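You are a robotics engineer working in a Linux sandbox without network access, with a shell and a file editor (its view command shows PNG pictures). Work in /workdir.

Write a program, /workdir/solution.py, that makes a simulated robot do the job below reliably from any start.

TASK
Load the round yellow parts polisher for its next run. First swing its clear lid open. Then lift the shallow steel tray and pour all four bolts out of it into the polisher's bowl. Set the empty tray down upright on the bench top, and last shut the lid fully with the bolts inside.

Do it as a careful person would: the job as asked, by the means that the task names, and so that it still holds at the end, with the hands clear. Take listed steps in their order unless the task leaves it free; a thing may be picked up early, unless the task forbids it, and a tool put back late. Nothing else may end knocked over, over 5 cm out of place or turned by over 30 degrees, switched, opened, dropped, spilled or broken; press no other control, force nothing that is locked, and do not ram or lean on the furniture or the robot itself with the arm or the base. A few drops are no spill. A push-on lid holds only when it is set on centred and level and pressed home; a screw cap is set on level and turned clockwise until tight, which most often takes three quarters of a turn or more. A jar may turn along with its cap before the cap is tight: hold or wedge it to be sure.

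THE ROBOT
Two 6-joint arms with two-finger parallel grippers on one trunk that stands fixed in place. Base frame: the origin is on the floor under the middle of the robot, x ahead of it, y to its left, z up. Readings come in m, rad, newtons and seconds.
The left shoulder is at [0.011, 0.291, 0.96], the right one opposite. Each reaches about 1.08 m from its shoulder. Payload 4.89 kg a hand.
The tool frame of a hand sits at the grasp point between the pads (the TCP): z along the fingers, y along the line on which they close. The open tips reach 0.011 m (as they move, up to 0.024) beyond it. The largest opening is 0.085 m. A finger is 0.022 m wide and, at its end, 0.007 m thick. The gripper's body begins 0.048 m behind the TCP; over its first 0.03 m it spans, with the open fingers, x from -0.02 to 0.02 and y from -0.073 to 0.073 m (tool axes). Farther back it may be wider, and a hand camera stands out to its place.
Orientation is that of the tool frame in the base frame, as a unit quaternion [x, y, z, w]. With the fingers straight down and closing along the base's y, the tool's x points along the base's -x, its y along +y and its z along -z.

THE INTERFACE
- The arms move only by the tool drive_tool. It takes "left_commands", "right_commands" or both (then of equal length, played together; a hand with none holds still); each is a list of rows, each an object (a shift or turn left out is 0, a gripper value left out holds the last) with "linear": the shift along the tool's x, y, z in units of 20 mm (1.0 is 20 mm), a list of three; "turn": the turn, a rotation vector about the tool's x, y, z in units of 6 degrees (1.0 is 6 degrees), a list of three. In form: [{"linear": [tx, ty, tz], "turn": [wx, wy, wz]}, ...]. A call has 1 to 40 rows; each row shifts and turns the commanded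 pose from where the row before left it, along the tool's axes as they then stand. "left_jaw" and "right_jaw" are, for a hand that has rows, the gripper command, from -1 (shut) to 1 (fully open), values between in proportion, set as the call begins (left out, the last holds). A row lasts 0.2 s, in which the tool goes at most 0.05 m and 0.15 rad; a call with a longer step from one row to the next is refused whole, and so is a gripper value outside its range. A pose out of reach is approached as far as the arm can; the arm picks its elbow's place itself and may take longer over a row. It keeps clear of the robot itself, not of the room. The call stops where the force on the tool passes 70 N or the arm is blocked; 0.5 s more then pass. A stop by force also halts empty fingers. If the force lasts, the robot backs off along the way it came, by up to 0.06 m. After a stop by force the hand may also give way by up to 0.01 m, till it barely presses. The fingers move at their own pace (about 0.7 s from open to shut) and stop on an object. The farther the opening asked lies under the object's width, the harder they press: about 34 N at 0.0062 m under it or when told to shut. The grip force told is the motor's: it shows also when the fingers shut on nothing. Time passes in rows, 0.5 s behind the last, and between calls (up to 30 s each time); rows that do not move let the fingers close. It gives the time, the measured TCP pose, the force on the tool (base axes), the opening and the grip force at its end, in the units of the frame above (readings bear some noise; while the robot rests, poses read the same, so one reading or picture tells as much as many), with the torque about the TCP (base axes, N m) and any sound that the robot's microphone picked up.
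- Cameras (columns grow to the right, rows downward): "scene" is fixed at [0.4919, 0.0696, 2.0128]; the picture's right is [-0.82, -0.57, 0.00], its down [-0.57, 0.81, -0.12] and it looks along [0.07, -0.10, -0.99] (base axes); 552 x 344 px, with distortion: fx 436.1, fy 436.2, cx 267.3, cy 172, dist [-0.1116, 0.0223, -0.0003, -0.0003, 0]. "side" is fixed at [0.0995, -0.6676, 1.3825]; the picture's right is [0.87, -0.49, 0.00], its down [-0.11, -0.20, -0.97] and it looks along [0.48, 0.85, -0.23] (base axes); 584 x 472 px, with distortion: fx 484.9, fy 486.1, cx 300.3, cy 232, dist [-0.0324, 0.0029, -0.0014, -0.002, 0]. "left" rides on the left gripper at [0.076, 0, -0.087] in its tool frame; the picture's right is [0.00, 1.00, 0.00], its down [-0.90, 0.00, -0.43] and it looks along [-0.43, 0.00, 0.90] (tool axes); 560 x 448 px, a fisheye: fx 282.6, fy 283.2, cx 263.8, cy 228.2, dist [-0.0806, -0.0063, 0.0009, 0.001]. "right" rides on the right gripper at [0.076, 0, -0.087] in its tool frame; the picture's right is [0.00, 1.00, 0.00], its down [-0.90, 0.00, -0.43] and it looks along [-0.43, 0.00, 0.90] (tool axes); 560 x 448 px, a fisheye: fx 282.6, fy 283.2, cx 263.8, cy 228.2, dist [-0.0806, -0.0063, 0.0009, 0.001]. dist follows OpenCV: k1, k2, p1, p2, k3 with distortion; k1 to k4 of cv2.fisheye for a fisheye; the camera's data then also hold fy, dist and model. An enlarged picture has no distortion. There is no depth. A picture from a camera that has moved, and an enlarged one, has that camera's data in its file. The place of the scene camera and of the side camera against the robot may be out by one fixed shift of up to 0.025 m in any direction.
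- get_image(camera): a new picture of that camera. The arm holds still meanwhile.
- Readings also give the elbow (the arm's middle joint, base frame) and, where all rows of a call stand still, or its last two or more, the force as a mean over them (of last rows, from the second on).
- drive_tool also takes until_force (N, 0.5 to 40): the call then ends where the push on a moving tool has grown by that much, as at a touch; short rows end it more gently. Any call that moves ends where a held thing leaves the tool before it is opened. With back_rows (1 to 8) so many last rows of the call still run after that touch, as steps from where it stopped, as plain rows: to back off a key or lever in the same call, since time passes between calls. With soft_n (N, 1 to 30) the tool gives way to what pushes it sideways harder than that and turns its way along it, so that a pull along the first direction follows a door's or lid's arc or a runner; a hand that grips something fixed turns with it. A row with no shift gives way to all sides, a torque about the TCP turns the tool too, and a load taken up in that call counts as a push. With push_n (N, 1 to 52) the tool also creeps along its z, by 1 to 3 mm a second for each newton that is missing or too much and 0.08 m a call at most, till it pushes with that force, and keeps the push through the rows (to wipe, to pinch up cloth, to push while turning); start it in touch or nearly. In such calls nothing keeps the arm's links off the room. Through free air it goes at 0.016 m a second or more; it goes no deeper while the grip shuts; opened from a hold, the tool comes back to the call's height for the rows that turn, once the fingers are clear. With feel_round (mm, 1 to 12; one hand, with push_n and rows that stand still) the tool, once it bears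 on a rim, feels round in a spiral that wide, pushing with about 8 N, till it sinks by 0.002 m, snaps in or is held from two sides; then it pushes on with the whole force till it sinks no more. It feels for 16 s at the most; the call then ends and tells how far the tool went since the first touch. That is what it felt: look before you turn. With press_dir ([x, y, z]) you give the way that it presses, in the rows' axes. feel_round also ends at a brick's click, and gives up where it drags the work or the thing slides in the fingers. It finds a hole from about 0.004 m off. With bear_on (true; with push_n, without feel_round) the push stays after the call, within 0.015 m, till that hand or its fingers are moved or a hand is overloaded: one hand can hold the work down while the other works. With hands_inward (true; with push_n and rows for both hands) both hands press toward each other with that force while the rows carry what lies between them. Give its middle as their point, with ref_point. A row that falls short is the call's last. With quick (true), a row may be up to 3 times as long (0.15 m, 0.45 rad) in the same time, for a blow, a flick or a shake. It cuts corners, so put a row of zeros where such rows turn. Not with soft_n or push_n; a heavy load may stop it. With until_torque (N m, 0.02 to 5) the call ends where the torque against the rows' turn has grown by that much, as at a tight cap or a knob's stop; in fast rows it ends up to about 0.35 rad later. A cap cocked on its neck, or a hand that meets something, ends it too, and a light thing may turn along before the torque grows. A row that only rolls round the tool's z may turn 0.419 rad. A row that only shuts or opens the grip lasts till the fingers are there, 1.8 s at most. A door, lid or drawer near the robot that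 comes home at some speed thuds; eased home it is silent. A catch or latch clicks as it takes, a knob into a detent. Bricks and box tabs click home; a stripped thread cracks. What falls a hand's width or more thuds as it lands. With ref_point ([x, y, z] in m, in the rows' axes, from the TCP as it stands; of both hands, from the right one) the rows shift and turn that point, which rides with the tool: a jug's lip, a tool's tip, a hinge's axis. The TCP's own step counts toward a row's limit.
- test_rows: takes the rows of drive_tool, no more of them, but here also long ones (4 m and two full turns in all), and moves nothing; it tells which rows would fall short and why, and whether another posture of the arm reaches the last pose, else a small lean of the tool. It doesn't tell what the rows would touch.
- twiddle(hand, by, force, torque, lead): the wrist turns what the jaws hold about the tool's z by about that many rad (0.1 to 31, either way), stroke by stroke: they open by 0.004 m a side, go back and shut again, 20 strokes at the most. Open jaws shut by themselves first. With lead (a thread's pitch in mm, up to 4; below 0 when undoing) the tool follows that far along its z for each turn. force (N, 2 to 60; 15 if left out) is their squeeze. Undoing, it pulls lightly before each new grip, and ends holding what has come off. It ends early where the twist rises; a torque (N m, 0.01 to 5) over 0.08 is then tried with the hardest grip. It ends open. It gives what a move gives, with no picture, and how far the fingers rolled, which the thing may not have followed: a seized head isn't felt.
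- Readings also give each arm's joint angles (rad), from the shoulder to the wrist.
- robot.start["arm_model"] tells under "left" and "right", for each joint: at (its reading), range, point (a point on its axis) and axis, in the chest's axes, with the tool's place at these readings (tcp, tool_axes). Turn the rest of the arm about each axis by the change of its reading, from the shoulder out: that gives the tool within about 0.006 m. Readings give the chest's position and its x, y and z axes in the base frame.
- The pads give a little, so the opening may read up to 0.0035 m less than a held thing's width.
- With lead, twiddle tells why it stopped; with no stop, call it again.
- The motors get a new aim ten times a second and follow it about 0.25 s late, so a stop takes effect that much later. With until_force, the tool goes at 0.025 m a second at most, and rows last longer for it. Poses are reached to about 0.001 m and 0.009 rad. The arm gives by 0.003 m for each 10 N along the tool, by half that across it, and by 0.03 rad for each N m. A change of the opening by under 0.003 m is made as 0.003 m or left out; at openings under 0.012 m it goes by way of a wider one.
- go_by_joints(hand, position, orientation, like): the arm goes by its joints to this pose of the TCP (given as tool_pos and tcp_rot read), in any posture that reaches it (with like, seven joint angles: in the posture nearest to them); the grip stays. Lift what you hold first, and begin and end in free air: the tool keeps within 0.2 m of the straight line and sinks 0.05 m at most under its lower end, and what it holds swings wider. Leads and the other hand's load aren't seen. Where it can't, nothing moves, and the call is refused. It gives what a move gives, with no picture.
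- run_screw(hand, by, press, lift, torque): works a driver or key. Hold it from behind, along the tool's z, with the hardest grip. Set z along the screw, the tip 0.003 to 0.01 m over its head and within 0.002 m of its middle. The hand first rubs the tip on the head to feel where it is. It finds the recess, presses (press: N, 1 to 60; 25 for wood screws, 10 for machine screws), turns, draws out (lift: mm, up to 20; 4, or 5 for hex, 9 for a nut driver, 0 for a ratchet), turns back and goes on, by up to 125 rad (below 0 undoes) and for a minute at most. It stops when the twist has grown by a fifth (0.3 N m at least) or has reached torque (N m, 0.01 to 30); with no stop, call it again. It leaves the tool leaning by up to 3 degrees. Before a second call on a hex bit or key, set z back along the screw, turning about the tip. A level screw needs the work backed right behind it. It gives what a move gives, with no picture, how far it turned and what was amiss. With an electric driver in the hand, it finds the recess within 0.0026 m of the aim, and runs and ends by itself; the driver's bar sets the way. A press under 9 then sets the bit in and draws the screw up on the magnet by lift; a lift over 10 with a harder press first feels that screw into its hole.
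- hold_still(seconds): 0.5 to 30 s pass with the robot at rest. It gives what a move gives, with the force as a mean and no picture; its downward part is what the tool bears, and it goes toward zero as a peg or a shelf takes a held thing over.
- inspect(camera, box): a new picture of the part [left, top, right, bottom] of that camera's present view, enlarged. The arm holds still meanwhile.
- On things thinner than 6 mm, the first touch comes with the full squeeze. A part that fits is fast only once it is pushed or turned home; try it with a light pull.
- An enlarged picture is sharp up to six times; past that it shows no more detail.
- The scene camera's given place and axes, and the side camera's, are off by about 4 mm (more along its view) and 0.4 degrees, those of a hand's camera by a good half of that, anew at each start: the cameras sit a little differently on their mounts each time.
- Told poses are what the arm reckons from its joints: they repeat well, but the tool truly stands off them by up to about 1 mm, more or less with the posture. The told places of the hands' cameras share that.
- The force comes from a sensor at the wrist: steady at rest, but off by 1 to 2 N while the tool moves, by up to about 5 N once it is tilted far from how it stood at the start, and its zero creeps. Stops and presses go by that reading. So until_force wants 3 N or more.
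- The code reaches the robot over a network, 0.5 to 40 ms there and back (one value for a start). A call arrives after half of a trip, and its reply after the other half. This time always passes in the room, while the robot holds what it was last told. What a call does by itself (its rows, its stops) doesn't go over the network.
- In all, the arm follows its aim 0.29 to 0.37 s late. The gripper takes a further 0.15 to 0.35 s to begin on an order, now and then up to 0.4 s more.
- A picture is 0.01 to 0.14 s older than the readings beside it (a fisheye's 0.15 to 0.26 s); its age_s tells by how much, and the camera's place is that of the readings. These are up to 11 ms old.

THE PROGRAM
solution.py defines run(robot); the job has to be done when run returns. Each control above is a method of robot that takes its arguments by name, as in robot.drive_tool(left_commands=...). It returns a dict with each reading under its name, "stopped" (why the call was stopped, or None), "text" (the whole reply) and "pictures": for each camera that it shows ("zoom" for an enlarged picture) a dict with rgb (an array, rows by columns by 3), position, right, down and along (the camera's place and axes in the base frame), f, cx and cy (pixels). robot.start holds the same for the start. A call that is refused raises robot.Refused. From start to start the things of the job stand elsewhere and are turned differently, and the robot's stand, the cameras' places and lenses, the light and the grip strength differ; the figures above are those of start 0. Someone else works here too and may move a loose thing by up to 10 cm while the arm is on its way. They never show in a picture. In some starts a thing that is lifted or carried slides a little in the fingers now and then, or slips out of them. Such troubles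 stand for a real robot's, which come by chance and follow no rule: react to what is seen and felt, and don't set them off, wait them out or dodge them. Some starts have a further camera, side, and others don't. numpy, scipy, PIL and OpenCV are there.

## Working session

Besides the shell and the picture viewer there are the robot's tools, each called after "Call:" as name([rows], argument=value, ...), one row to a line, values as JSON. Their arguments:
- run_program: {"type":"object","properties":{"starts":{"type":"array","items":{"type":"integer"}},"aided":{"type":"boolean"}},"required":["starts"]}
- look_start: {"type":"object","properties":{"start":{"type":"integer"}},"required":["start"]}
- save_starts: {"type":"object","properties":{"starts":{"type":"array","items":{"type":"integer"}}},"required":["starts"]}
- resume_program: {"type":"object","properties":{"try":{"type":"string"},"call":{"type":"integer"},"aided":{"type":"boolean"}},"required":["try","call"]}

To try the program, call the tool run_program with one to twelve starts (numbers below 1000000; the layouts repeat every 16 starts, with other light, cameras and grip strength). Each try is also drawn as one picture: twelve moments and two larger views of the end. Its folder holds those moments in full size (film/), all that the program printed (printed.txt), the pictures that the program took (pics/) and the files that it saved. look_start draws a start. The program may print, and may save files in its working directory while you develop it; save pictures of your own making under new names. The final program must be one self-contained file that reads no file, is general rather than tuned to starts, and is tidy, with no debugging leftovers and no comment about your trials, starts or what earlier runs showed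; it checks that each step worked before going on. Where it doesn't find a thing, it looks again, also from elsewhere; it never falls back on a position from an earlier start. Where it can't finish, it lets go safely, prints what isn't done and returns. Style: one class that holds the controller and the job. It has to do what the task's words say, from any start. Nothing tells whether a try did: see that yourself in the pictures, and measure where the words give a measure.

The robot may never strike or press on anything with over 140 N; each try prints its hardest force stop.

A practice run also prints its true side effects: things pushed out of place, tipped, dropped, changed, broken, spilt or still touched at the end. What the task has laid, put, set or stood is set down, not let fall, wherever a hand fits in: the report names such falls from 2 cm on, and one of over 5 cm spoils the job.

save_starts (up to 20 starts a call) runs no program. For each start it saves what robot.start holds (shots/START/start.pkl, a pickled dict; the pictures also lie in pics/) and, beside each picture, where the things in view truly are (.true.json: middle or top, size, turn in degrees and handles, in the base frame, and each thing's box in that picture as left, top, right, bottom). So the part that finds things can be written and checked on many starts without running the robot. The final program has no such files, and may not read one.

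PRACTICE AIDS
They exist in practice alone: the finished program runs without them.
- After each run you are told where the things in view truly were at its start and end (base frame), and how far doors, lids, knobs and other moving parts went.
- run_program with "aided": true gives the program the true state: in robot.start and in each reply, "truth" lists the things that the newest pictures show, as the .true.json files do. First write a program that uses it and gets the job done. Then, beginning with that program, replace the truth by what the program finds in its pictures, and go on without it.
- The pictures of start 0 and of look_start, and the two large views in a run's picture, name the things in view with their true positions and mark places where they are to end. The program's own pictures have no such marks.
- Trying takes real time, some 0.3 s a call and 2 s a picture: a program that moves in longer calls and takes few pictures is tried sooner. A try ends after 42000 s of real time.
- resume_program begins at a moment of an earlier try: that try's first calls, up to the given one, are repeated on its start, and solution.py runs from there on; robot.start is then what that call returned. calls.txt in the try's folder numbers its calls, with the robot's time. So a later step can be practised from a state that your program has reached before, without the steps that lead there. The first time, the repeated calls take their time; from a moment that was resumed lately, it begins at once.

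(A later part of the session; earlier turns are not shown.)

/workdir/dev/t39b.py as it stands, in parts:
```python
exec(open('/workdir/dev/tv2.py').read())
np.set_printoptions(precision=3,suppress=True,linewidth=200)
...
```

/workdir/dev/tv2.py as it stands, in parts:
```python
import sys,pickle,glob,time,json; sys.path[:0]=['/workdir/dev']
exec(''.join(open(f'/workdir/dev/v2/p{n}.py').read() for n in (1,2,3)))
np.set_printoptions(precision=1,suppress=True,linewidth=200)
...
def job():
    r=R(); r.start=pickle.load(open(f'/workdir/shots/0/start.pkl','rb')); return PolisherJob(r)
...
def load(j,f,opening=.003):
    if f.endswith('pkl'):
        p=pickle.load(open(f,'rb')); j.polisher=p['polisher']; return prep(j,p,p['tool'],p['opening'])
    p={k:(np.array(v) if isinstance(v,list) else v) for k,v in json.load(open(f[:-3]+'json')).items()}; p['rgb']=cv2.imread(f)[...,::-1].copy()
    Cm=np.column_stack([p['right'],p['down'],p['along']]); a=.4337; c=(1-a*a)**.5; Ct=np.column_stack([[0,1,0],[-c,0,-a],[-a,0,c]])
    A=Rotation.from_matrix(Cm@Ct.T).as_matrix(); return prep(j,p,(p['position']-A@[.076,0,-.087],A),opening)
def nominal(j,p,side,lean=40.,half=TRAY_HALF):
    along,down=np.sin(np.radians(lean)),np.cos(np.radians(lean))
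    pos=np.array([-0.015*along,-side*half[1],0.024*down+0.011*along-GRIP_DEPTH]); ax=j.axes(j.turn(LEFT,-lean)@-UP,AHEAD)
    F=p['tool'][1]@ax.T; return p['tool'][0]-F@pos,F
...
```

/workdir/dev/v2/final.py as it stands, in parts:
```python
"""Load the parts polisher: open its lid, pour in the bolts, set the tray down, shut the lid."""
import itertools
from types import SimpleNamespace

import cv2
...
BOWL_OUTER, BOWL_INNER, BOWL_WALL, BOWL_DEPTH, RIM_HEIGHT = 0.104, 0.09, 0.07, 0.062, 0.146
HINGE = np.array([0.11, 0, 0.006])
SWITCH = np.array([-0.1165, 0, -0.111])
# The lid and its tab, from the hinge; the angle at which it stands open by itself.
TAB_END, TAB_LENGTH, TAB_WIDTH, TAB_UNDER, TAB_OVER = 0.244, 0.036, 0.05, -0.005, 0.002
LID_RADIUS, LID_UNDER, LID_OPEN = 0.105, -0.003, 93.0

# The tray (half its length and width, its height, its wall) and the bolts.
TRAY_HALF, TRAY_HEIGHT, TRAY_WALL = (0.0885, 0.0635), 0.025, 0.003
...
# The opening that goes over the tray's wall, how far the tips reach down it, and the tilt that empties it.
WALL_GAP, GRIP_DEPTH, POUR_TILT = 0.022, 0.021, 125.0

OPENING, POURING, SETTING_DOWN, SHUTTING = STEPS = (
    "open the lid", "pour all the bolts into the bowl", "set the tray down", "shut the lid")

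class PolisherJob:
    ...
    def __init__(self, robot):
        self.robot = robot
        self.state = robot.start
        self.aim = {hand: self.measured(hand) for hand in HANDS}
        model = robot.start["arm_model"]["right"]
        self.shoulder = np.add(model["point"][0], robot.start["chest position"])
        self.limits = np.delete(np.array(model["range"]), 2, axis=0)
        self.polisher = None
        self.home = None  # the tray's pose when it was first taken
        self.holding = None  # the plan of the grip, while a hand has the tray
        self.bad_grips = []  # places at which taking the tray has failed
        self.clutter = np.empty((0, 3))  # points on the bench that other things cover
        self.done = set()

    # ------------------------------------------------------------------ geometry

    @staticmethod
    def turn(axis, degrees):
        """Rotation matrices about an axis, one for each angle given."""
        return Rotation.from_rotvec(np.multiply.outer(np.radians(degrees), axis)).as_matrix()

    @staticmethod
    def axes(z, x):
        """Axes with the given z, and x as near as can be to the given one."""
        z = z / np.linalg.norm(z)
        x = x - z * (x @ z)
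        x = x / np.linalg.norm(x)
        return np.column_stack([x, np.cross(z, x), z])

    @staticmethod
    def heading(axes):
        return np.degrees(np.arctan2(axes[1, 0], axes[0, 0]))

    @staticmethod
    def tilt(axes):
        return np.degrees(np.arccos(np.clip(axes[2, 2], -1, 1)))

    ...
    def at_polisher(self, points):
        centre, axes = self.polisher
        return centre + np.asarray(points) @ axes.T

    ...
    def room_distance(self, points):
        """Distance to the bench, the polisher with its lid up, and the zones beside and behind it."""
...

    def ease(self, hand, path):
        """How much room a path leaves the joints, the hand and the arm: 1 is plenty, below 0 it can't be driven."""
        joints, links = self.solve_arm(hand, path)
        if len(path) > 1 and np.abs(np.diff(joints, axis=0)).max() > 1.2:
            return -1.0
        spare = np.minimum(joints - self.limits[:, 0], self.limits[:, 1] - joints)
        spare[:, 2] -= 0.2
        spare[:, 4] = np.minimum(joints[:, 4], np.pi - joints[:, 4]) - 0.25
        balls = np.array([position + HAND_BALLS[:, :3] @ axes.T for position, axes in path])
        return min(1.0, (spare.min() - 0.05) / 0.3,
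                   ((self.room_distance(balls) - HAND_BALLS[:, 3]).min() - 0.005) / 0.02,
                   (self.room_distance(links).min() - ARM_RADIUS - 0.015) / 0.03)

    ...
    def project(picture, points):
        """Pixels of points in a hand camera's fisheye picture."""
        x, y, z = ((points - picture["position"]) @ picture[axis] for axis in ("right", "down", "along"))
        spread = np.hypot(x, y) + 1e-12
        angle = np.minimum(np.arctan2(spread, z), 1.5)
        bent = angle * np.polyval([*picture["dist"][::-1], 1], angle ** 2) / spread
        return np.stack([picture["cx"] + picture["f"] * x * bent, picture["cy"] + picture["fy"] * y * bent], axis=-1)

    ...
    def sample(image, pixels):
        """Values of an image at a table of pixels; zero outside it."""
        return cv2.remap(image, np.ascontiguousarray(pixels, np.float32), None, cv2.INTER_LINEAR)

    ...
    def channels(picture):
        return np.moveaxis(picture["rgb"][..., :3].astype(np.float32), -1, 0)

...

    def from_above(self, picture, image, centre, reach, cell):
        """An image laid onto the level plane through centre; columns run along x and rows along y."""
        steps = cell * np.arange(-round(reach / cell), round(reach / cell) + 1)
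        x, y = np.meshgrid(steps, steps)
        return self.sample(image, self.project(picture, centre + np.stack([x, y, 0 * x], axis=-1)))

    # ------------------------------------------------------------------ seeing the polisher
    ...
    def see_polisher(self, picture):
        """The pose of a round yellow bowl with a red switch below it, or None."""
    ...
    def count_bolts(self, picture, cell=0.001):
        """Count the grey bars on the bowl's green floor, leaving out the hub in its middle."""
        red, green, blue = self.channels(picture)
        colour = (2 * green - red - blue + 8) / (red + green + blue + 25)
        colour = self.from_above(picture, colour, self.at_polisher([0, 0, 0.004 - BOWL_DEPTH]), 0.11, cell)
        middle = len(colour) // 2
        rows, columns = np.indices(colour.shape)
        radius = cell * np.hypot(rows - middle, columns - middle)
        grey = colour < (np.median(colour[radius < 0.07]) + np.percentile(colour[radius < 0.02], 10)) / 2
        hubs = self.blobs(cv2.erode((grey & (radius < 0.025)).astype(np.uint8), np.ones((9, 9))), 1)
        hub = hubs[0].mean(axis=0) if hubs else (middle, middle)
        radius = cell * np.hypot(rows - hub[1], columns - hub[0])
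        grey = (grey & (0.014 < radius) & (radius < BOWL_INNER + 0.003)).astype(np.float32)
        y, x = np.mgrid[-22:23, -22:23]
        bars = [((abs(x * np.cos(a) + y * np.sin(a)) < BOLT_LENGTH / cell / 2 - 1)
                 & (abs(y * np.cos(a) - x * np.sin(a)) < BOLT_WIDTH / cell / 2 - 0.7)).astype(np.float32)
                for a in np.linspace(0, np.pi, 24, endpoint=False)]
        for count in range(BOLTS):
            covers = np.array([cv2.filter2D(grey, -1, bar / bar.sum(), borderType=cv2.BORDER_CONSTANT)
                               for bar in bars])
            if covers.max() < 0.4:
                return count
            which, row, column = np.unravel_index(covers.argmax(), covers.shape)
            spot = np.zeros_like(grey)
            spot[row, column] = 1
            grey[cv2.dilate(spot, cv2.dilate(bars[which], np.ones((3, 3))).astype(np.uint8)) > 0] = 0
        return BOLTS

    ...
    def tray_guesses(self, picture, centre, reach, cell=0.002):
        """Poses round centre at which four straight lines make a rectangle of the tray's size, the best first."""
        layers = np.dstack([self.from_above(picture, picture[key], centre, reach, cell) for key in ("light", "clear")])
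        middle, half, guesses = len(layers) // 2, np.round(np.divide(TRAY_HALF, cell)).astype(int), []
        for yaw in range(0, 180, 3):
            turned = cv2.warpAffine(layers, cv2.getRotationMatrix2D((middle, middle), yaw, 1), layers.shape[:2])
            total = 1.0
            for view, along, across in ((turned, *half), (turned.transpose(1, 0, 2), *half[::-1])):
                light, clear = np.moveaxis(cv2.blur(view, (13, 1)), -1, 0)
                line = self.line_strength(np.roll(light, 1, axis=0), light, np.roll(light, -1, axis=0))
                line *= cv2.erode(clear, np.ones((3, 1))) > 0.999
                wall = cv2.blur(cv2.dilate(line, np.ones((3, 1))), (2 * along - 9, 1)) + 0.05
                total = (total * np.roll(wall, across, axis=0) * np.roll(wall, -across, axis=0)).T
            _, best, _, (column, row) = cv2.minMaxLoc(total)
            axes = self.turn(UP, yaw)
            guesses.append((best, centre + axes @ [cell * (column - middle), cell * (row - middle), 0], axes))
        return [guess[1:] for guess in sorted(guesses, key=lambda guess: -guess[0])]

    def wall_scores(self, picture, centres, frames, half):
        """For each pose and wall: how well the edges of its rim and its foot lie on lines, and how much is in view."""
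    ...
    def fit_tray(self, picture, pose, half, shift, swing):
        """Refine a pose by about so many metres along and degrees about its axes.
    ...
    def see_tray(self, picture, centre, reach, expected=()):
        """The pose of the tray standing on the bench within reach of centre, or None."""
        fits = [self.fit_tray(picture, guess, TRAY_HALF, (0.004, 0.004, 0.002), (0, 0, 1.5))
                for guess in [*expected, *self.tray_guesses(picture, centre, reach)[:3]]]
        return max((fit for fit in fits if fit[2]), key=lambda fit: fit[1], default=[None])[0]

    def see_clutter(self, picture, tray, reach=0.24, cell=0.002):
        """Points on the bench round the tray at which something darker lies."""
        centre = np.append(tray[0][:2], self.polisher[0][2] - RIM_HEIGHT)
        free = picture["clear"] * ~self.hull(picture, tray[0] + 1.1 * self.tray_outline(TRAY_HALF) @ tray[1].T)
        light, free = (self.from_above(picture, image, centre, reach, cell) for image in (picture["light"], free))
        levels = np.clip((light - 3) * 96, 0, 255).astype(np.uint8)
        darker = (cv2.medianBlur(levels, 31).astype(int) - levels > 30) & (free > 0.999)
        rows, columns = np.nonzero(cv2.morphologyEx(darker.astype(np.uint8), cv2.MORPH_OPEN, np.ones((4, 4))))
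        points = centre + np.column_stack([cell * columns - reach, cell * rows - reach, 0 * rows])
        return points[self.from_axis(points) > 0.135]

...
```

View /workdir/pics/m.png

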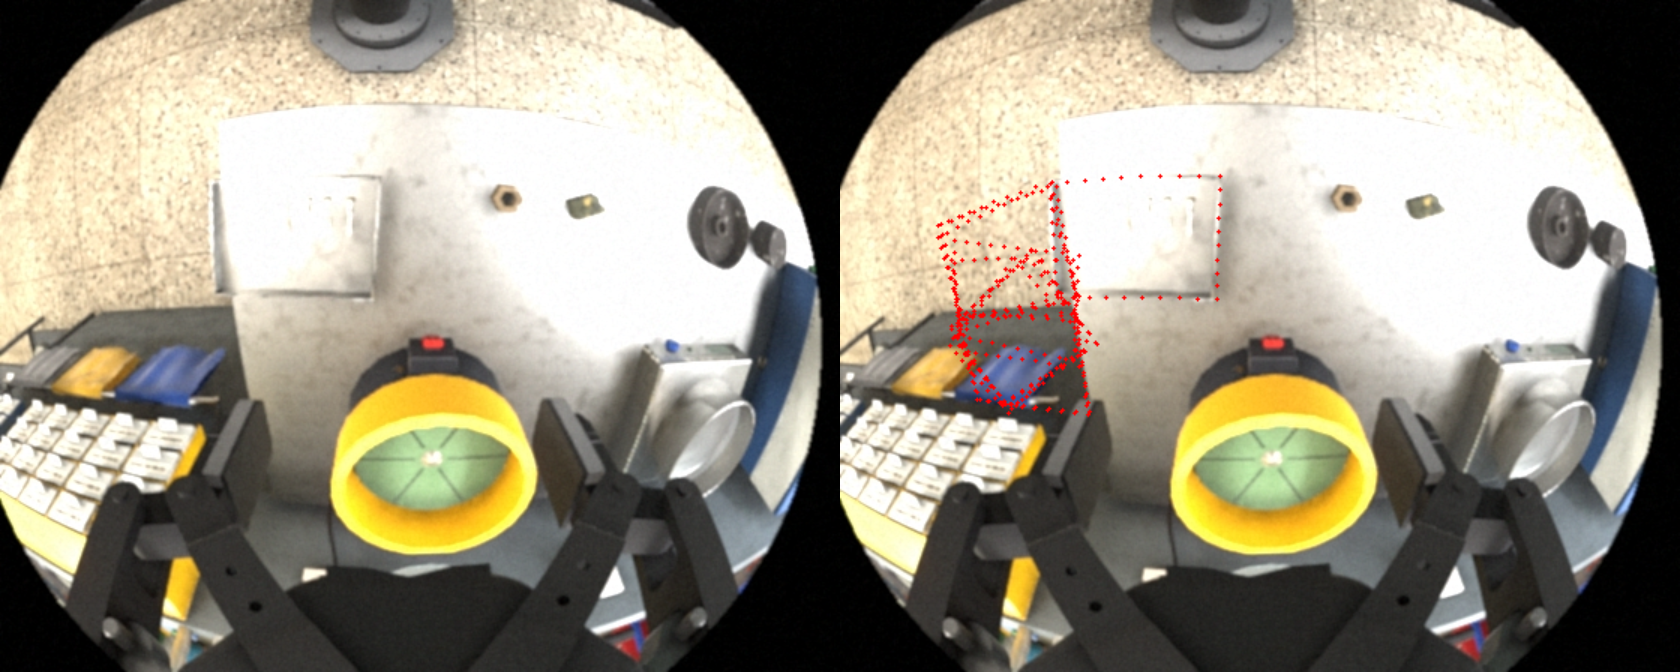

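```bash
cd /workdir; cat > dev/t40.py <<'E'
exec(open('/workdir/dev/tv2.py').read())
import os,re
np.set_printoptions(precision=3,suppress=True,linewidth=200)
j=job()
def feats(p,pose):
    x,y=np.meshgrid(np.linspace(-.075,.075,38),np.linspace(-.05,.05,26))
    px=j.project(p,pose[0]+np.stack([x,y,0*x-.012],-1)@pose[1].T)
    clear=j.sample(p['clear'],px)>.999
    L=j.sample(p['light'],px)
    rough=cv2.dilate(L,np.ones((3,3)))-cv2.erode(L,np.ones((3,3)))
    ch=j.channels(p); chroma=j.sample((ch.max(0)-ch.min(0))/(ch.max(0)+20),px)
    if clear.sum()<10: return np.r_[clear.mean(),9,9,9,9]
    return np.r_[clear.mean(),np.median(rough[clear]),np.percentile(rough[clear],70),np.median(chroma[clear]),np.percentile(chroma[clear],85)]
out=[]
for d in sorted(glob.glob('/workdir/runs/01[2-7]_start*')):
    fs=sorted(glob.glob(d+'/pics/*.json')); done=0
    pol=None
    for f in fs:
        if os.path.basename(f).startswith('000'): continue
        m=json.load(open(f))
        p=None
        al=np.array(m['along'])
        if pol is None or (al[2]>-.5 and m['position'][2]<1.25 and done==0):
            p=load(j,f[:-4]+'png',.085); s=j.see_polisher(p)
            if s: pol=s
            continue
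        j.polisher=pol
        if abs(al[2]+.9)<.02 and m['position'][2]>1.25:
            p=load(j,f[:-4]+'png',.085); done+=1
            c=j.at_polisher([-0.2,0,TRAY_HEIGHT-RIM_HEIGHT]); gs=j.tray_guesses(p,c,.38); kept=[]
            for g in gs:
                if all(np.linalg.norm(g[0]-k[0])>.02 for k in kept): kept.append(g)
            for k,g in enumerate(kept[:4]):
                pose,mm,seen=j.fit_tray(p,g,TRAY_HALF,(0.004,0.004,0.002),(0,0,1.5))
                sc,sh=j.wall_scores(p,pose[0][None],pose[1][None],TRAY_HALF)
                if seen or k==0 or sc.min()>.18: print(f[14:-5].replace('/pics',''),k,((pose[0]-pol[0])@pol[1])[:2],round(mm,2),int(seen),round(float(sc.min()),2),feats(p,pose),flush=True)
E
timeout 560 python3 dev/t40.py > dev/t40.txt; wc -l dev/t40.txt; awk '{print}' dev/t40.txt | cut -c1-130 | head -150
```

```text
248 dev/t40.txt
012_start14/022_left 0 [-0.243 -0.103] 0.74 1 0.38 [1.    0.102 0.142 0.061 0.069]
012_start14/022_left 1 [-0.096 -0.305] 0.67 1 0.27 [0.969 0.097 0.149 0.101 0.342]
012_start14/022_left 2 [-0.399 -0.159] 0.62 0 0.22 [1.    0.162 0.236 0.172 0.197]
012_start14/022_left 3 [-0.442  0.279] 0.64 0 0.19 [1.    0.127 0.16  0.115 0.125]
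012_start14/064_left 0 [-0.234 -0.099] 0.75 1 0.42 [1.    0.083 0.115 0.063 0.07 ]
012_start14/064_left 1 [-0.103 -0.304] 0.69 1 0.27 [0.983 0.088 0.129 0.09  0.329]
012_start15/022_left 0 [-0.263 -0.111] 0.81 1 0.48 [1.    0.1   0.148 0.097 0.104]
012_start15/022_left 1 [-0.434  0.125] 0.71 0 0.25 [1.    0.154 0.195 0.151 0.164]
012_start15/022_left 2 [-0.389  0.268] 0.56 0 0.2 [1.    0.099 0.139 0.142 0.159]
012_start15/067_right 0 [-0.239 -0.103] 0.77 1 0.43 [1.    0.083 0.11  0.17  0.176]
012_start15/067_right 2 [-0.43 -0.07] 0.65 1 0.3 [1.    0.17  0.274 0.117 0.251]
012_start15/067_right 3 [-0.426  0.313] 0.63 0 0.24 [1.    0.118 0.143 0.222 0.235]
012_start17/022_left 0 [-0.279  0.045] 0.77 1 0.44 [1.    0.091 0.122 0.012 0.024]
012_start17/022_left 1 [-0.1   -0.304] 0.63 0 0.25 [0.986 0.078 0.121 0.076 0.342]
012_start17/022_left 3 [-0.124 -0.31 ] 0.54 0 0.22 [1.    0.092 0.146 0.078 0.322]
012_start17/067_right 0 [-0.255  0.04 ] 0.73 1 0.41 [1.    0.084 0.112 0.014 0.034]
012_start17/067_right 3 [-0.101 -0.309] 0.6 1 0.25 [0.975 0.08  0.128 0.078 0.325]
012_start2/022_left 0 [-0.268 -0.153] 0.72 1 0.46 [1.    0.054 0.105 0.028 0.036]
012_start2/022_left 3 [-0.123 -0.304] 0.52 0 0.21 [1.    0.103 0.161 0.055 0.351]
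012_start2/067_left 0 [-0.228 -0.287] 0.58 0 0.11 [1.    0.143 0.178 0.13  0.146]
012_start2/067_left 3 [-0.123 -0.304] 0.54 0 0.21 [1.    0.098 0.155 0.056 0.35 ]
012_start2/070_left 0 [-0.1   -0.295] 0.68 0 0.2 [1.    0.117 0.184 0.291 0.419]
012_start2/070_left 1 [-0.083 -0.316] 0.59 0 0.18 [1.    0.117 0.2   0.271 0.448]
012_start2/070_left 3 [-0.084 -0.274] 0.7 1 0.31 [0.999 0.108 0.173 0.175 0.405]
012_start2/074_left 0 [-0.233 -0.137] 0.8 1 0.49 [1.    0.082 0.108 0.018 0.024]
012_start2/074_left 2 [-0.018  0.267] 0.66 1 0.3 [1.    0.085 0.131 0.049 0.069]
012_start7/022_left 0 [-0.234 -0.145] 0.73 1 0.48 [1.    0.07  0.102 0.176 0.187]
012_start7/022_left 2 [-0.124 -0.305] 0.54 0 0.22 [1.    0.097 0.149 0.182 0.282]
012_start7/060_left 0 [-0.233 -0.144] 0.73 1 0.47 [1.    0.068 0.101 0.176 0.187]
012_start7/060_left 2 [-0.125 -0.309] 0.56 0 0.23 [1.    0.106 0.148 0.182 0.285]
012_start7/100_left 0 [-0.233 -0.148] 0.72 1 0.47 [1.    0.04  0.074 0.169 0.185]
012_start7/100_left 2 [-0.124 -0.305] 0.55 0 0.22 [1.    0.103 0.149 0.182 0.281]
012_start9/022_left 0 [-0.278 -0.144] 0.74 1 0.31 [1.    0.066 0.105 0.069 0.083]
012_start9/022_left 3 [-0.123 -0.307] 0.53 0 0.22 [1.    0.096 0.148 0.113 0.291]
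012_start9/062_right 0 [-0.24  -0.123] 0.77 1 0.5 [1.    0.082 0.115 0.021 0.03 ]
012_start9/062_right 3 [-0.123 -0.304] 0.54 0 0.22 [1.    0.101 0.145 0.054 0.354]
012_start9/102_right 0 [-0.239 -0.126] 0.78 1 0.54 [1.    0.071 0.094 0.02  0.028]
012_start9/102_right 3 [-0.124 -0.303] 0.53 0 0.21 [1.    0.098 0.152 0.052 0.354]
013_start16/022_left 0 [-0.249 -0.067] 0.7 1 0.36 [1.    0.101 0.133 0.064 0.075]
013_start16/022_left 1 [-0.433  0.128] 0.68 0 0.21 [1.    0.134 0.167 0.124 0.138]
013_start16/022_left 3 [-0.105 -0.31 ] 0.62 1 0.27 [0.994 0.09  0.142 0.097 0.309]
013_start16/068_right 0 [-0.227 -0.06 ] 0.73 1 0.52 [1.    0.08  0.106 0.089 0.097]
013_start16/068_right 1 [-0.434 -0.199] 0.67 1 0.27 [1.    0.166 0.214 0.21  0.228]
013_start16/068_right 2 [-0.093 -0.308] 0.65 1 0.27 [0.963 0.092 0.136 0.13  0.32 ]
013_start16/068_right 3 [-0.435  0.266] 0.63 1 0.27 [1.    0.124 0.155 0.144 0.157]
013_start23/022_left 0 [-0.106 -0.304] 0.68 1 0.25 [0.989 0.08  0.13  0.067 0.346]
013_start23/022_left 1 [-0.245 -0.145] 0.69 1 0.47 [1.    0.079 0.112 0.029 0.039]
013_start23/022_left 3 [-0.132 -0.313] 0.55 0 0.23 [1.    0.096 0.141 0.077 0.327]
013_start23/050_left 0 [-0.105 -0.306] 0.66 1 0.27 [0.991 0.087 0.138 0.07  0.35 ]
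013_start23/050_left 1 [-0.213 -0.147] 0.68 1 0.39 [1.    0.08  0.114 0.037 0.046]
013_start23/050_left 3 [-0.126 -0.317] 0.57 0 0.22 [1.    0.095 0.152 0.102 0.342]
013_start23/080_left 0 [-0.105 -0.303] 0.67 1 0.28 [0.987 0.088 0.143 0.068 0.351]
013_start23/080_left 1 [-0.213 -0.148] 0.69 1 0.42 [1.    0.079 0.11  0.037 0.045]
013_start23/121_left 0 [-0.105 -0.305] 0.67 1 0.26 [0.986 0.082 0.131 0.066 0.344]
013_start23/121_left 1 [-0.242 -0.153] 0.68 1 0.44 [1.    0.065 0.088 0.029 0.037]
013_start23/121_left 3 [-0.131 -0.312] 0.55 0 0.22 [1.    0.094 0.145 0.082 0.326]
013_start24/022_left 0 [-0.278 -0.067] 0.75 1 0.41 [1.    0.101 0.144 0.071 0.08 ]
013_start24/022_left 1 [-0.1   -0.305] 0.65 1 0.25 [0.988 0.084 0.126 0.105 0.311]
013_start24/066_right 0 [-0.241 -0.062] 0.75 1 0.51 [1.    0.077 0.105 0.056 0.064]
013_start24/066_right 1 [-0.442  0.276] 0.64 0 0.23 [1.    0.119 0.145 0.101 0.11 ]
013_start24/066_right 2 [-0.44  0.31] 0.63 0 0.19 [1.    0.115 0.142 0.104 0.113]
013_start24/066_right 3 [-0.093 -0.309] 0.6 1 0.28 [0.959 0.093 0.141 0.096 0.348]
013_start25/022_left 0 [-0.28  -0.143] 0.73 1 0.32 [1.    0.071 0.117 0.019 0.027]
013_start25/022_left 2 [-0.124 -0.314] 0.53 0 0.21 [1.    0.097 0.14  0.073 0.337]
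013_start25/022_left 3 [-0.448 -0.259] 0.54 0 0.23 [1.    0.122 0.152 0.146 0.163]
013_start25/068_right 0 [-0.244 -0.128] 0.76 1 0.45 [1.    0.066 0.087 0.023 0.03 ]
013_start25/068_right 3 [-0.123 -0.303] 0.53 0 0.22 [1.    0.098 0.144 0.066 0.316]
013_start26/022_left 0 [-0.282 -0.124] 0.8 1 0.44 [1.    0.068 0.104 0.053 0.062]
013_start26/067_right 0 [-0.247 -0.106] 0.73 1 0.36 [1.    0.079 0.107 0.043 0.051]
013_start26/067_right 1 [-0.092 -0.309] 0.63 1 0.28 [0.946 0.09  0.133 0.101 0.353]
013_start26/067_right 2 [-0.125 -0.312] 0.53 0 0.21 [1.    0.094 0.142 0.079 0.323]
013_start27/022_left 0 [-0.235  0.016] 0.74 1 0.47 [1.    0.095 0.134 0.077 0.102]
013_start27/022_left 2 [-0.221 -0.306] 0.52 0 0.19 [1.    0.165 0.198 0.233 0.252]
013_start27/022_left 3 [-0.12  -0.305] 0.54 0 0.23 [1.    0.095 0.144 0.129 0.271]
013_start27/067_left 0 [-0.231  0.02 ] 0.72 1 0.48 [1.    0.077 0.102 0.078 0.101]
013_start27/067_left 1 [-0.234 -0.312] 0.51 0 0.21 [1.    0.161 0.199 0.232 0.25 ]
013_start27/067_left 2 [-0.173 -0.304] 0.48 0 0.18 [1.    0.144 0.21  0.223 0.247]
013_start27/067_left 3 [-0.12  -0.307] 0.54 0 0.24 [1.    0.105 0.158 0.128 0.278]
013_start28/022_left 0 [-0.269 -0.173] 0.71 1 0.28 [1.    0.004 0.06  0.003 0.081]
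013_start28/022_left 1 [-0.163 -0.306] 0.55 0 0.18 [1.    0.123 0.179 0.172 0.218]
013_start28/022_left 3 [-0.124 -0.307] 0.54 0 0.23 [1.    0.102 0.156 0.109 0.296]
013_start28/065_left 0 [-0.228 -0.299] 0.58 0 0.14 [1.    0.166 0.207 0.208 0.227]
013_start28/065_left 1 [-0.236 -0.152] 0.68 1 0.36 [1.    0.015 0.064 0.045 0.09 ]
013_start28/065_left 2 [-0.103 -0.311] 0.61 1 0.27 [0.985 0.087 0.134 0.1   0.311]
013_start28/068_left 0 [-0.1   -0.297] 0.69 0 0.21 [1.    0.112 0.183 0.233 0.397]
013_start28/068_left 1 [-0.082 -0.301] 0.6 1 0.26 [1.    0.102 0.176 0.194 0.392]
013_start28/068_left 3 [-0.235 -0.152] 0.7 1 0.35 [1.    0.003 0.054 0.003 0.091]
013_start28/072_left 0 [-0.238 -0.152] 0.79 1 0.54 [1.    0.07  0.099 0.068 0.078]
013_start28/072_left 2 [-0.023  0.266] 0.64 1 0.31 [1.    0.095 0.133 0.091 0.157]
013_start28/072_left 3 [-0.233 -0.286] 0.62 1 0.26 [1.    0.188 0.234 0.196 0.215]
013_start29/022_left 0 [-0.259 -0.137] 0.75 1 0.32 [1.    0.055 0.085 0.166 0.19 ]
013_start29/022_left 2 [-0.094 -0.308] 0.66 1 0.27 [0.96  0.089 0.145 0.188 0.252]
013_start29/065_left 0 [-0.222 -0.117] 0.71 1 0.41 [1.    0.058 0.082 0.187 0.193]
013_start29/065_left 1 [-0.093 -0.308] 0.67 1 0.27 [0.946 0.093 0.14  0.185 0.25 ]
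013_start29/065_left 3 [-0.126 -0.306] 0.55 0 0.22 [1.    0.094 0.147 0.188 0.292]
013_start30/022_left 0 [-0.237 -0.104] 0.72 1 0.36 [1.    0.103 0.144 0.116 0.124]
013_start30/022_left 1 [-0.432  0.317] 0.65 0 0.23 [1.    0.122 0.147 0.17  0.181]
013_start30/022_left 2 [-0.435  0.197] 0.71 1 0.27 [1.    0.138 0.171 0.163 0.176]
013_start30/022_left 3 [-0.105 -0.308] 0.62 1 0.25 [0.993 0.091 0.137 0.125 0.285]
013_start30/048_left 0 [-0.237 -0.104] 0.74 1 0.4 [1.    0.102 0.145 0.116 0.125]
013_start30/048_left 1 [-0.435  0.194] 0.72 1 0.26 [1.    0.135 0.174 0.162 0.174]
013_start30/048_left 2 [-0.433  0.315] 0.65 0 0.24 [1.    0.122 0.149 0.169 0.181]
013_start30/048_left 3 [-0.434  0.268] 0.64 0 0.21 [1.    0.123 0.15  0.165 0.177]
013_start30/093_right 0 [-0.231 -0.1  ] 0.74 1 0.39 [1.    0.084 0.112 0.091 0.099]
013_start30/093_right 1 [-0.435  0.314] 0.67 1 0.27 [1.    0.135 0.162 0.144 0.156]
013_start30/093_right 2 [-0.436  0.196] 0.71 1 0.28 [1.    0.15  0.184 0.139 0.151]
013_start30/093_right 3 [-0.436  0.281] 0.66 0 0.21 [1.    0.136 0.167 0.142 0.153]
013_start31/022_left 0 [-0.264 -0.113] 0.79 1 0.37 [1.    0.097 0.144 0.018 0.023]
013_start31/022_left 3 [-0.431  0.263] 0.57 0 0.2 [1.    0.108 0.128 0.077 0.087]
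013_start31/067_right 0 [-0.239 -0.101] 0.79 1 0.48 [1.    0.079 0.107 0.058 0.066]
013_start31/067_right 1 [-0.435  0.129] 0.7 1 0.26 [1.    0.175 0.228 0.112 0.126]
013_start31/067_right 2 [-0.387  0.268] 0.59 0 0.19 [1.    0.107 0.147 0.099 0.115]
013_start31/067_right 3 [-0.096 -0.306] 0.66 1 0.3 [0.961 0.094 0.144 0.098 0.347]
014_start23/022_left 0 [-0.245 -0.145] 0.7 1 0.48 [1.    0.078 0.112 0.03  0.038]
014_start23/022_left 2 [-0.131 -0.313] 0.54 0 0.2 [1.    0.089 0.147 0.082 0.33 ]
014_start23/065_left 0 [-0.106 -0.303] 0.68 1 0.27 [0.989 0.083 0.13  0.067 0.345]
014_start23/065_left 1 [-0.244 -0.154] 0.67 1 0.43 [1.    0.063 0.085 0.029 0.037]
014_start23/065_left 3 [-0.133 -0.312] 0.56 0 0.23 [1.    0.098 0.146 0.072 0.326]
014_start32/022_left 0 [-0.245 -0.067] 0.69 1 0.41 [1.    0.099 0.134 0.149 0.162]
014_start32/022_left 1 [-0.434  0.264] 0.61 0 0.22 [1.    0.097 0.119 0.207 0.218]
014_start32/067_right 0 [-0.217 -0.064] 0.76 1 0.52 [1.    0.076 0.103 0.148 0.155]
014_start32/067_right 1 [-0.436  0.297] 0.64 0 0.2 [1.    0.128 0.157 0.201 0.216]
014_start32/067_right 2 [-0.435 -0.267] 0.61 1 0.35 [1.    0.168 0.219 0.261 0.28 ]
014_start32/067_right 3 [-0.438  0.265] 0.63 1 0.28 [1.    0.136 0.163 0.2   0.214]
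014_start33/022_left 0 [-0.274  0.049] 0.78 1 0.51 [1.    0.093 0.128 0.12  0.135]
014_start33/022_left 2 [-0.101 -0.304] 0.62 0 0.22 [0.986 0.076 0.111 0.165 0.247]
014_start33/067_right 0 [-0.268  0.05 ] 0.74 1 0.4 [1.    0.09  0.117 0.089 0.106]
014_start33/067_right 2 [-0.091 -0.303] 0.64 1 0.3 [0.95  0.086 0.129 0.152 0.289]
014_start34/022_left 0 [-0.274 -0.156] 0.7 0 0.2 [1.    0.037 0.097 0.051 0.119]
014_start34/022_left 3 [-0.12 -0.31] 0.55 0 0.21 [1.    0.107 0.155 0.137 0.271]
014_start34/067_left 0 [-0.227 -0.138] 0.7 1 0.34 [1.    0.071 0.094 0.117 0.126]
014_start34/067_left 3 [-0.119 -0.308] 0.55 0 0.21 [1.    0.105 0.15  0.134 0.273]
014_start35/022_left 0 [-0.291 -0.084] 0.8 1 0.49 [1.    0.096 0.138 0.188 0.196]
014_start35/022_left 1 [-0.089 -0.309] 0.61 1 0.28 [0.945 0.095 0.144 0.192 0.248]
014_start35/022_left 2 [-0.121 -0.306] 0.54 0 0.23 [1.    0.096 0.149 0.195 0.293]
014_start35/067_right 0 [-0.257 -0.075] 0.74 1 0.4 [1.    0.08  0.11  0.077 0.087]
014_start35/067_right 1 [-0.105 -0.313] 0.62 0 0.21 [0.992 0.086 0.133 0.101 0.312]
014_start35/067_right 3 [-0.125 -0.31 ] 0.53 0 0.22 [1.    0.097 0.145 0.108 0.29 ]
014_start36/022_left 0 [-0.279 -0.106] 0.78 1 0.4 [1.    0.103 0.153 0.046 0.051]
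014_start36/022_left 2 [-0.437  0.267] 0.62 0 0.23 [1.    0.105 0.124 0.102 0.111]
014_start36/067_right 0 [-0.249 -0.096] 0.76 1 0.44 [1.    0.081 0.11  0.039 0.047]
015_start27/022_left 0 [-0.235  0.016] 0.76 1 0.47 [1.    0.094 0.135 0.079 0.102]
015_start27/022_left 1 [-0.101 -0.31 ] 0.62 1 0.26 [0.99  0.09  0.134 0.121 0.293]
015_start27/022_left 2 [-0.235 -0.312] 0.51 0 0.22 [1.    0.163 0.205 0.232 0.251]
015_start27/033_left 0 [-0.234  0.017] 0.75 1 0.48 [1.    0.094 0.138 0.078 0.101]
015_start27/033_left 1 [-0.159 -0.308] 0.5 0 0.2 [1.    0.121 0.176 0.198 0.245]
015_start27/068_left 0 [-0.227  0.114] 0.75 1 0.42 [1.    0.09  0.124 0.057 0.082]
015_start27/068_left 1 [-0.278  0.115] 0.65 0 0.23 [1.    0.081 0.117 0.041 0.063]
015_start27/068_left 2 [-0.24  -0.312] 0.5 0 0.22 [1.    0.155 0.195 0.23  0.251]
015_start27/068_left 3 [-0.1  -0.31] 0.62 1 0.27 [0.978 0.091 0.136 0.123 0.3  ]
```

```bash
cd /workdir; cp -r dev/v2 dev/v2_run016; python3 - <<'E'
import re
def sub(f,a,b):
    s=open(f).read(); assert s.count(a)==1,(f,a,s.count(a)); open(f,'w').write(s.replace(a,b))
p1,p2,p3=(f'/workdir/dev/v2/p{n}.py' for n in (1,2,3))
sub(p1,'''SWITCH = np.array([-0.1165, 0, -0.111])
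''','''SWITCH = np.array([-0.1165, 0, -0.111])
# In the same frame: the edges of the bench that it stands on, and places from which a hand can look down on it.
BENCH_FRONT, BENCH_RIGHT = -0.37, -0.23
VANTAGES = ([-0.24, -0.04, 0.2], [-0.2, -0.15, 0.17], [-0.24, 0.08, 0.17], [-0.29, -0.04, 0.24],
            [-0.2, 0.2, 0.22], [-0.17, -0.07, 0.15], [-0.27, -0.18, 0.22])
''')
sub(p1,'''WALL_GAP, GRIP_DEPTH, POUR_TILT = 0.022, 0.021, 125.0
''','''WALL_GAP, GRIP_DEPTH, POUR_TILT = 0.022, 0.021, 125.0
# The height at which the tray waits over its place, clear of the switch, before it is lowered.
HOVER = 0.06
''')
sub(p1,'''import itertools
''','''import itertools
from collections import deque
''')
sub(p1,'''        self.polisher = None
''','''        self.polisher = None
        self.vantages = deque(VANTAGES)  # the one to look from next comes first
''')
sub(p1,'''    def ease(self, hand, path):''','''    def on_bench(self, points):
        """Whether points at the height of the tray's rim lie over the free part of the bench top."""
        x, y, _ = np.moveaxis((points - self.polisher[0]) @ self.polisher[1], -1, 0)
        return (x > BENCH_FRONT) & (y > BENCH_RIGHT) & (self.room_distance(points) > TRAY_HEIGHT / 2)

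    def ease(self, hand, path):''')
sub(p2,'''    def from_above(self, picture, image, centre, reach, cell):
        """An image laid onto the level plane through centre; columns run along x and rows along y."""
        steps = cell * np.arange(-round(reach / cell), round(reach / cell) + 1)
        x, y = np.meshgrid(steps, steps)
        return self.sample(image, self.project(picture, centre + np.stack([x, y, 0 * x], axis=-1)))
''','''    @staticmethod
    def level_grid(centre, reach, cell):
        """A table of points on the level plane through centre; columns run along x and rows along y."""
        steps = cell * np.arange(-round(reach / cell), round(reach / cell) + 1)
        x, y = np.meshgrid(steps, steps)
        return centre + np.stack([x, y, 0 * x], axis=-1)

    def from_above(self, picture, image, grid):
        """An image laid onto a table of points."""
        return self.sample(image, self.project(picture, grid))
''')
sub(p2,'''        colour = self.from_above(picture, colour, self.at_polisher([0, 0, 0.004 - BOWL_DEPTH]), 0.11, cell)
''','''        floor = self.level_grid(self.at_polisher([0, 0, 0.004 - BOWL_DEPTH]), 0.11, cell)
        colour = self.from_above(picture, colour, floor)
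''')
sub(p2,'''        """Poses round centre at which four straight lines make a rectangle of the tray's size, the best first."""
        layers = np.dstack([self.from_above(picture, picture[key], centre, reach, cell) for key in ("light", "clear")])
''','''        """Poses on the bench at which four straight lines make a rectangle of the tray's size, the best first."""
        grid = self.level_grid(centre, reach, cell)
        layers = np.dstack([*(self.from_above(picture, picture[key], grid) for key in ("light", "clear")),
                            self.on_bench(grid)])
''')
sub(p2,'''            total = 1.0
''','''            total = turned[..., 2]
''')
sub(p2,'''light, clear = np.moveaxis(cv2.blur(view, (13, 1)), -1, 0)''','''light, clear, _ = np.moveaxis(cv2.blur(view, (13, 1)), -1, 0)''')
sub(p2,'''        centre = np.append(tray[0][:2], self.polisher[0][2] - RIM_HEIGHT)
''','''        grid = self.level_grid(np.append(tray[0][:2], self.polisher[0][2] - RIM_HEIGHT), reach, cell)
''')
sub(p2,'''(self.from_above(picture, image, centre, reach, cell) for image''','''(self.from_above(picture, image, grid) for image''')
sub(p2,'''        rows, columns = np.nonzero(cv2.morphologyEx(darker.astype(np.uint8), cv2.MORPH_OPEN, np.ones((4, 4))))
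        points = centre + np.column_stack([cell * columns - reach, cell * rows - reach, 0 * rows])
''','''        points = grid[cv2.morphologyEx(darker.astype(np.uint8), cv2.MORPH_OPEN, np.ones((4, 4))) > 0]
''')
E
cat > dev/t41.py <<'E'
exec(open('/workdir/dev/tv2.py').read())
import os,re
np.set_printoptions(precision=3,suppress=True,linewidth=200)
j=job()
for d in sorted(glob.glob('/workdir/runs/01[2-7]_start*'))[int(sys.argv[1])::2]:
    fs=sorted(glob.glob(d+'/pics/*.json')); done=0; pol=None; line=d[14:]
    for f in fs:
        if os.path.basename(f).startswith('000'): continue
        m=json.load(open(f)); al=np.array(m['along'])
        if pol is None or (al[2]>-.5 and m['position'][2]<1.25 and done==0):
            p=load(j,f[:-4]+'png',.085); s=j.see_polisher(p)
            if s: pol=s
            continue
        j.polisher=pol
        if abs(al[2]+.9)<.02 and m['position'][2]>1.25:
            p=load(j,f[:-4]+'png',.085); done+=1
            t=j.see_tray(p,j.at_polisher([-0.2,0,TRAY_HEIGHT-RIM_HEIGHT]),.38)
            line+=f' | {os.path.basename(f)[:3]} '+(f'{((t[0]-pol[0])@pol[1])[:2]} {j.heading(t[1])%180:.0f}' if t else 'None')
    print(line,flush=True)
E
(timeout 500 python3 dev/t41.py 0 > dev/a0.txt &  timeout 500 python3 dev/t41.py 1 > dev/a1.txt; wait); sort dev/a0.txt dev/a1.txt
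```

```text
012_start14 | 022 [-0.243 -0.103] 21 | 064 [-0.234 -0.099] 21
012_start15 | 022 [-0.263 -0.111] 152 | 067 [-0.239 -0.103] 153
012_start17 | 022 [-0.281  0.046] 169 | 067 [-0.254  0.041] 171
012_start2 | 022 [-0.268 -0.153] 180 | 067 None | 070 None | 074 [-0.233 -0.137] 0
012_start7 | 022 [-0.235 -0.145] 87 | 060 [-0.233 -0.144] 87 | 100 [-0.233 -0.148] 87
012_start9 | 022 [-0.278 -0.144] 83 | 062 [-0.239 -0.123] 83 | 102 [-0.239 -0.126] 84
013_start16 | 022 [-0.249 -0.067] 117 | 068 [-0.227 -0.06 ] 117
013_start23 | 022 [-0.245 -0.145] 87 | 050 [-0.213 -0.147] 89 | 080 [-0.213 -0.148] 89 | 121 [-0.242 -0.153] 87
013_start24 | 022 [-0.278 -0.067] 130 | 066 [-0.241 -0.062] 130
013_start25 | 022 [-0.28  -0.143] 84 | 068 [-0.244 -0.128] 84
013_start26 | 022 [-0.282 -0.124] 151 | 067 [-0.247 -0.106] 150
013_start27 | 022 [-0.235  0.017] 176 | 067 [-0.231  0.02 ] 175
013_start28 | 022 [-0.269 -0.173] 10 | 065 [-0.236 -0.152] 9 | 068 [-0.235 -0.152] 9 | 072 [-0.238 -0.152] 9
013_start29 | 022 [-0.259 -0.137] 24 | 065 [-0.222 -0.117] 24
013_start30 | 022 [-0.237 -0.104] 21 | 048 [-0.237 -0.104] 21 | 093 [-0.231 -0.1  ] 21
013_start31 | 022 [-0.264 -0.113] 152 | 067 [-0.239 -0.101] 152
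014_start23 | 022 [-0.245 -0.145] 87 | 065 [-0.245 -0.154] 87
014_start32 | 022 [-0.245 -0.067] 117 | 067 [-0.217 -0.064] 118
014_start33 | 022 [-0.274  0.049] 169 | 067 [-0.268  0.049] 170
014_start34 | 022 [-0.263 -0.157] 1 | 067 [-0.227 -0.138] 180
014_start35 | 022 [-0.291 -0.084] 147 | 067 [-0.257 -0.075] 146
014_start36 | 022 [-0.279 -0.106] 156 | 067 [-0.249 -0.096] 156
015_start27 | 022 [-0.235  0.016] 175 | 033 [-0.234  0.017] 176 | 068 [-0.227  0.114] 175 | 100 [-0.229  0.025] 177 | 136 [-0.232  0.02 ] 176 | 175 [-0.229  0.023] 175
015_start33 | 022 [-0.274  0.048] 169 | 034 [-0.275  0.049] 170 | 067 [-0.26   0.117] 170 | 097 [-0.275  0.042] 169 | 138 [-0.262  0.047] 170
016_start37 | 024 [-0.246  0.019] 24 | 069 [-0.231  0.034] 21 | 088 [-0.231  0.034] 21 | 123 [-0.258  0.019] 23
016_start38 | 022 [-0.243 -0.128] 154 | 066 [-0.226 -0.124] 154
016_start39 | 022 None
016_start40 | 022 [-0.276 -0.067] 130 | 066 [-0.239 -0.062] 129
016_start41 | 022 None | 026 [-0.279 -0.146] 84 | 070 [-0.249 -0.129] 84
016_start42 | 022 [-0.289 -0.121] 151 | 066 [-0.258 -0.105] 152
016_start43 | 022 [-0.237  0.022] 175 | 053 [-0.238 -0.004] 177 | 099 [-0.239  0.022] 174
016_start44 | 022 [-0.264 -0.177] 9 | 065 [-0.231 -0.153] 9
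016_start45 | 022 [-0.254 -0.134] 24 | 065 [-0.209 -0.113] 24
016_start46 | 022 [-0.237 -0.099] 21 | 065 [-0.237 -0.098] 21
016_start47 | 022 [-0.268 -0.113] 152 | 067 [-0.239 -0.099] 153
016_start48 | 022 [-0.254 -0.066] 118 | 068 [-0.226 -0.053] 118
017_start37 | 024 [-0.246  0.019] 24 | 069 [-0.249  0.025] 22
017_start39 | 022 None
```

```bash
cd /workdir; ls runs/*/ | grep -c pkl; for d in runs/01[2-7]*; do echo -n "$d:$(ls $d/*.pkl 2>/dev/null | wc -l) "; done; echo; grep -E "plan|fit|sunk" runs/014_start23/log.txt; sed -n 36,64p runs/016_start37/calls.txt | cut -c1-150
```

```text
763
runs/012_start14:14 runs/012_start15:14 runs/012_start17:14 runs/012_start2:16 runs/012_start7:20 runs/012_start9:20 runs/013_start16:14 runs/013_start23:22 runs/013_start24:14 runs/013_start25:14 runs/013_start26:14 runs/013_start27:14 runs/013_start28:16 runs/013_start29:14 runs/013_start30:17 runs/013_start31:14 runs/014_start23:14 runs/014_start32:14 runs/014_start33:14 runs/014_start34:14 runs/014_start35:14 runs/014_start36:14 runs/015_start27:31 runs/015_start33:25 runs/016_start37:0 runs/016_start38:0 runs/016_start39:0 runs/016_start40:0 runs/016_start41:0 runs/016_start42:0 runs/016_start43:0 runs/016_start44:0 runs/016_start45:0 runs/016_start46:0 runs/016_start47:0 runs/016_start48:0 runs/017_start37:15 runs/017_start39:4 
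54.6 plan [ 0.5855 -0.067   0.9213] 85 left 180.0 -1 40.0 45.0 (90.0, 150.0)
76.8 fit 7 [ 1.1056  0.344  -9.7785] [ 0.5722 -0.776   0.3829] 0.81 True
76.8   sunk 0.0 loaded True z over home None
91.5 fit 8 [-1.1391  0.3527 -1.8596] [0.5921 0.3309 0.089 ] 0.81 True
91.5   sunk 1.9 loaded True z over home 164.9
107.6 fit 9 [0.2079 0.7127 0.8564] [ 0.0757 -0.841   0.4114] 0.77 True
107.6   sunk 1.0 loaded False z over home 182.2
119.0 fit 10 [5.5032 0.6357 2.191 ] [ 0.6445 -1.0764  0.3976] 0.82 True
119.0   sunk -1.2 loaded False z over home 1.4
36 98.8 s hold_still
37 98.9 s get_image
38 106.8 s drive_tool
39 113.9 s drive_tool
40 115.0 s hold_still
41 115.0 s get_image
42 123.8 s drive_tool
43 125.1 s drive_tool
44 126.1 s hold_still
45 126.1 s get_image
46 129.0 s drive_tool
47 130.5 s drive_tool
48 131.8 s drive_tool
49 140.1 s drive_tool
50 141.1 s hold_still
51 141.2 s get_image
52 151.4 s drive_tool
53 152.4 s hold_still
54 152.4 s get_image
55 155.2 s drive_tool
56 156.3 s hold_still
57 156.3 s get_image
58 158.5 s drive_tool
59 159.5 s hold_still
60 159.6 s get_image
61 162.3 s drive_tool
62 164.2 s drive_tool
63 165.7 s drive_tool
64 167.0 s drive_tool
```

```bash
cd /workdir; cat > dev/t42.py <<'E'
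exec(open('/workdir/dev/tv2.py').read())
import os
j=job()
for d in sorted(glob.glob('/workdir/runs/01[2-7]_start*'))[int(sys.argv[1])::2]:
    cfg=None
    for f in sorted(glob.glob(d+'/*.pkl')):
        q=pickle.load(open(f,'rb'))
        if q['opening']>.006: cfg=None; continue
        p=load(j,f)
        if cfg is None:
            best=max(((j.fit_tray(p,nominal(j,p,s,l,h),h,(0.005,0.0015,0.007),(1,2.5,.5)),(s,l,h)) for s in (1,-1) for l in (40.,25.) for h in (TRAY_HALF,TRAY_HALF[::-1]) if j.tilt(nominal(j,p,s,l,h)[1])<8),key=lambda r:r[0][1],default=None)
            if best is None: continue
            cfg=best[1]; c,F=nominal(j,p,*cfg); off=(best[0][0][0]-c)@F*[1,0,1]; continue
        c,F=nominal(j,p,*cfg); c=c+F@off; res=[]
        for dx in (0,.013,.026,.039,-.013):
            pose,m,seen=j.fit_tray(p,(c+dx*F[:,0],F),cfg[2],(0.005,0.0015,0.007),(1,2.5,.5))
            res.append((m,seen,((pose[0]-c)@F*1000)[[0,2]]))
        k=int(np.argmax([r[0]*r[1] for r in res])); far=[r[0]*r[1] for r in res if abs(r[2][0]-res[k][2][0])>7]
        print(f[18:-9],'tilt',round(j.tilt(F)),'single',res[0][2],round(res[0][0],2),int(res[0][1]),'best',k,res[k][2],round(res[k][0],2),'rival',round(max(far,default=0),2),'DIFF' if abs(res[k][2][0]-res[0][2][0])>4 else '',flush=True)
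E
(timeout 550 python3 dev/t42.py 0 > dev/a0.txt &  timeout 550 python3 dev/t42.py 1 > dev/a1.txt; wait); sort dev/a0.txt dev/a1.txt > dev/a.txt; wc -l dev/a.txt; grep DIFF dev/a.txt; echo; awk '{n=NF; if($n=="DIFF")n--; print $(n-2)-$n, $0}' dev/a.txt | sort -g | head -12; echo; grep -E " 0 best" dev/a.txt
```

```text
83 dev/a.txt
start27/26 tilt 125 single [ 7.4 -5.4] 0.77 1 best 1 [14.4 -7.8] 0.78 rival 0.71 DIFF
start27/27 tilt 1 single [13.5 -7. ] 0.7 1 best 2 [ 18.8 -10.8] 0.74 rival 0.68 DIFF

0.03 start28/10 tilt 1 single [-0.2  0.6] 0.78 1 best 0 [-0.2  0.6] 0.78 rival 0.75 
0.05 start2/08 tilt 0 single [ 2.4 -1.4] 0.79 1 best 0 [ 2.4 -1.4] 0.79 rival 0.74 
0.05 start24/09_p tilt 125 single [ 1.6 -2.1] 0.76 1 best 0 [ 1.6 -2.1] 0.76 rival 0.71 
0.05 start27/19 tilt 0 single [  1.7 -15.9] 0.79 1 best 0 [  1.7 -15.9] 0.79 rival 0.74 
0.05 start27/20 tilt 2 single [  1.  -13.1] 0.73 1 best 0 [  1.  -13.1] 0.73 rival 0.68 
0.05 start27/25 tilt 1 single [ 6.  -3.9] 0.79 1 best 0 [ 6.  -3.9] 0.79 rival 0.74 
0.05 start29/10 tilt 2 single [ 5.8 -3.1] 0.77 1 best 0 [ 5.8 -3.1] 0.77 rival 0.72 
0.05 start36/09 tilt 126 single [-2.3 -3. ] 0.76 1 best 0 [-2.3 -3. ] 0.76 rival 0.71 
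0.06 start14/10 tilt 2 single [ 0.6 -9. ] 0.8 1 best 0 [ 0.6 -9. ] 0.8 rival 0.74 
0.06 start17/08 tilt 0 single [ 1.3 -6.9] 0.8 1 best 0 [ 1.3 -6.9] 0.8 rival 0.74 
0.06 start2/10 tilt 1 single [0.3 1.1] 0.76 1 best 0 [0.3 1.1] 0.76 rival 0.7 
0.06 start27/10 tilt 1 single [ 1.5 -1.9] 0.78 1 best 0 [ 1.5 -1.9] 0.78 rival 0.72 
```

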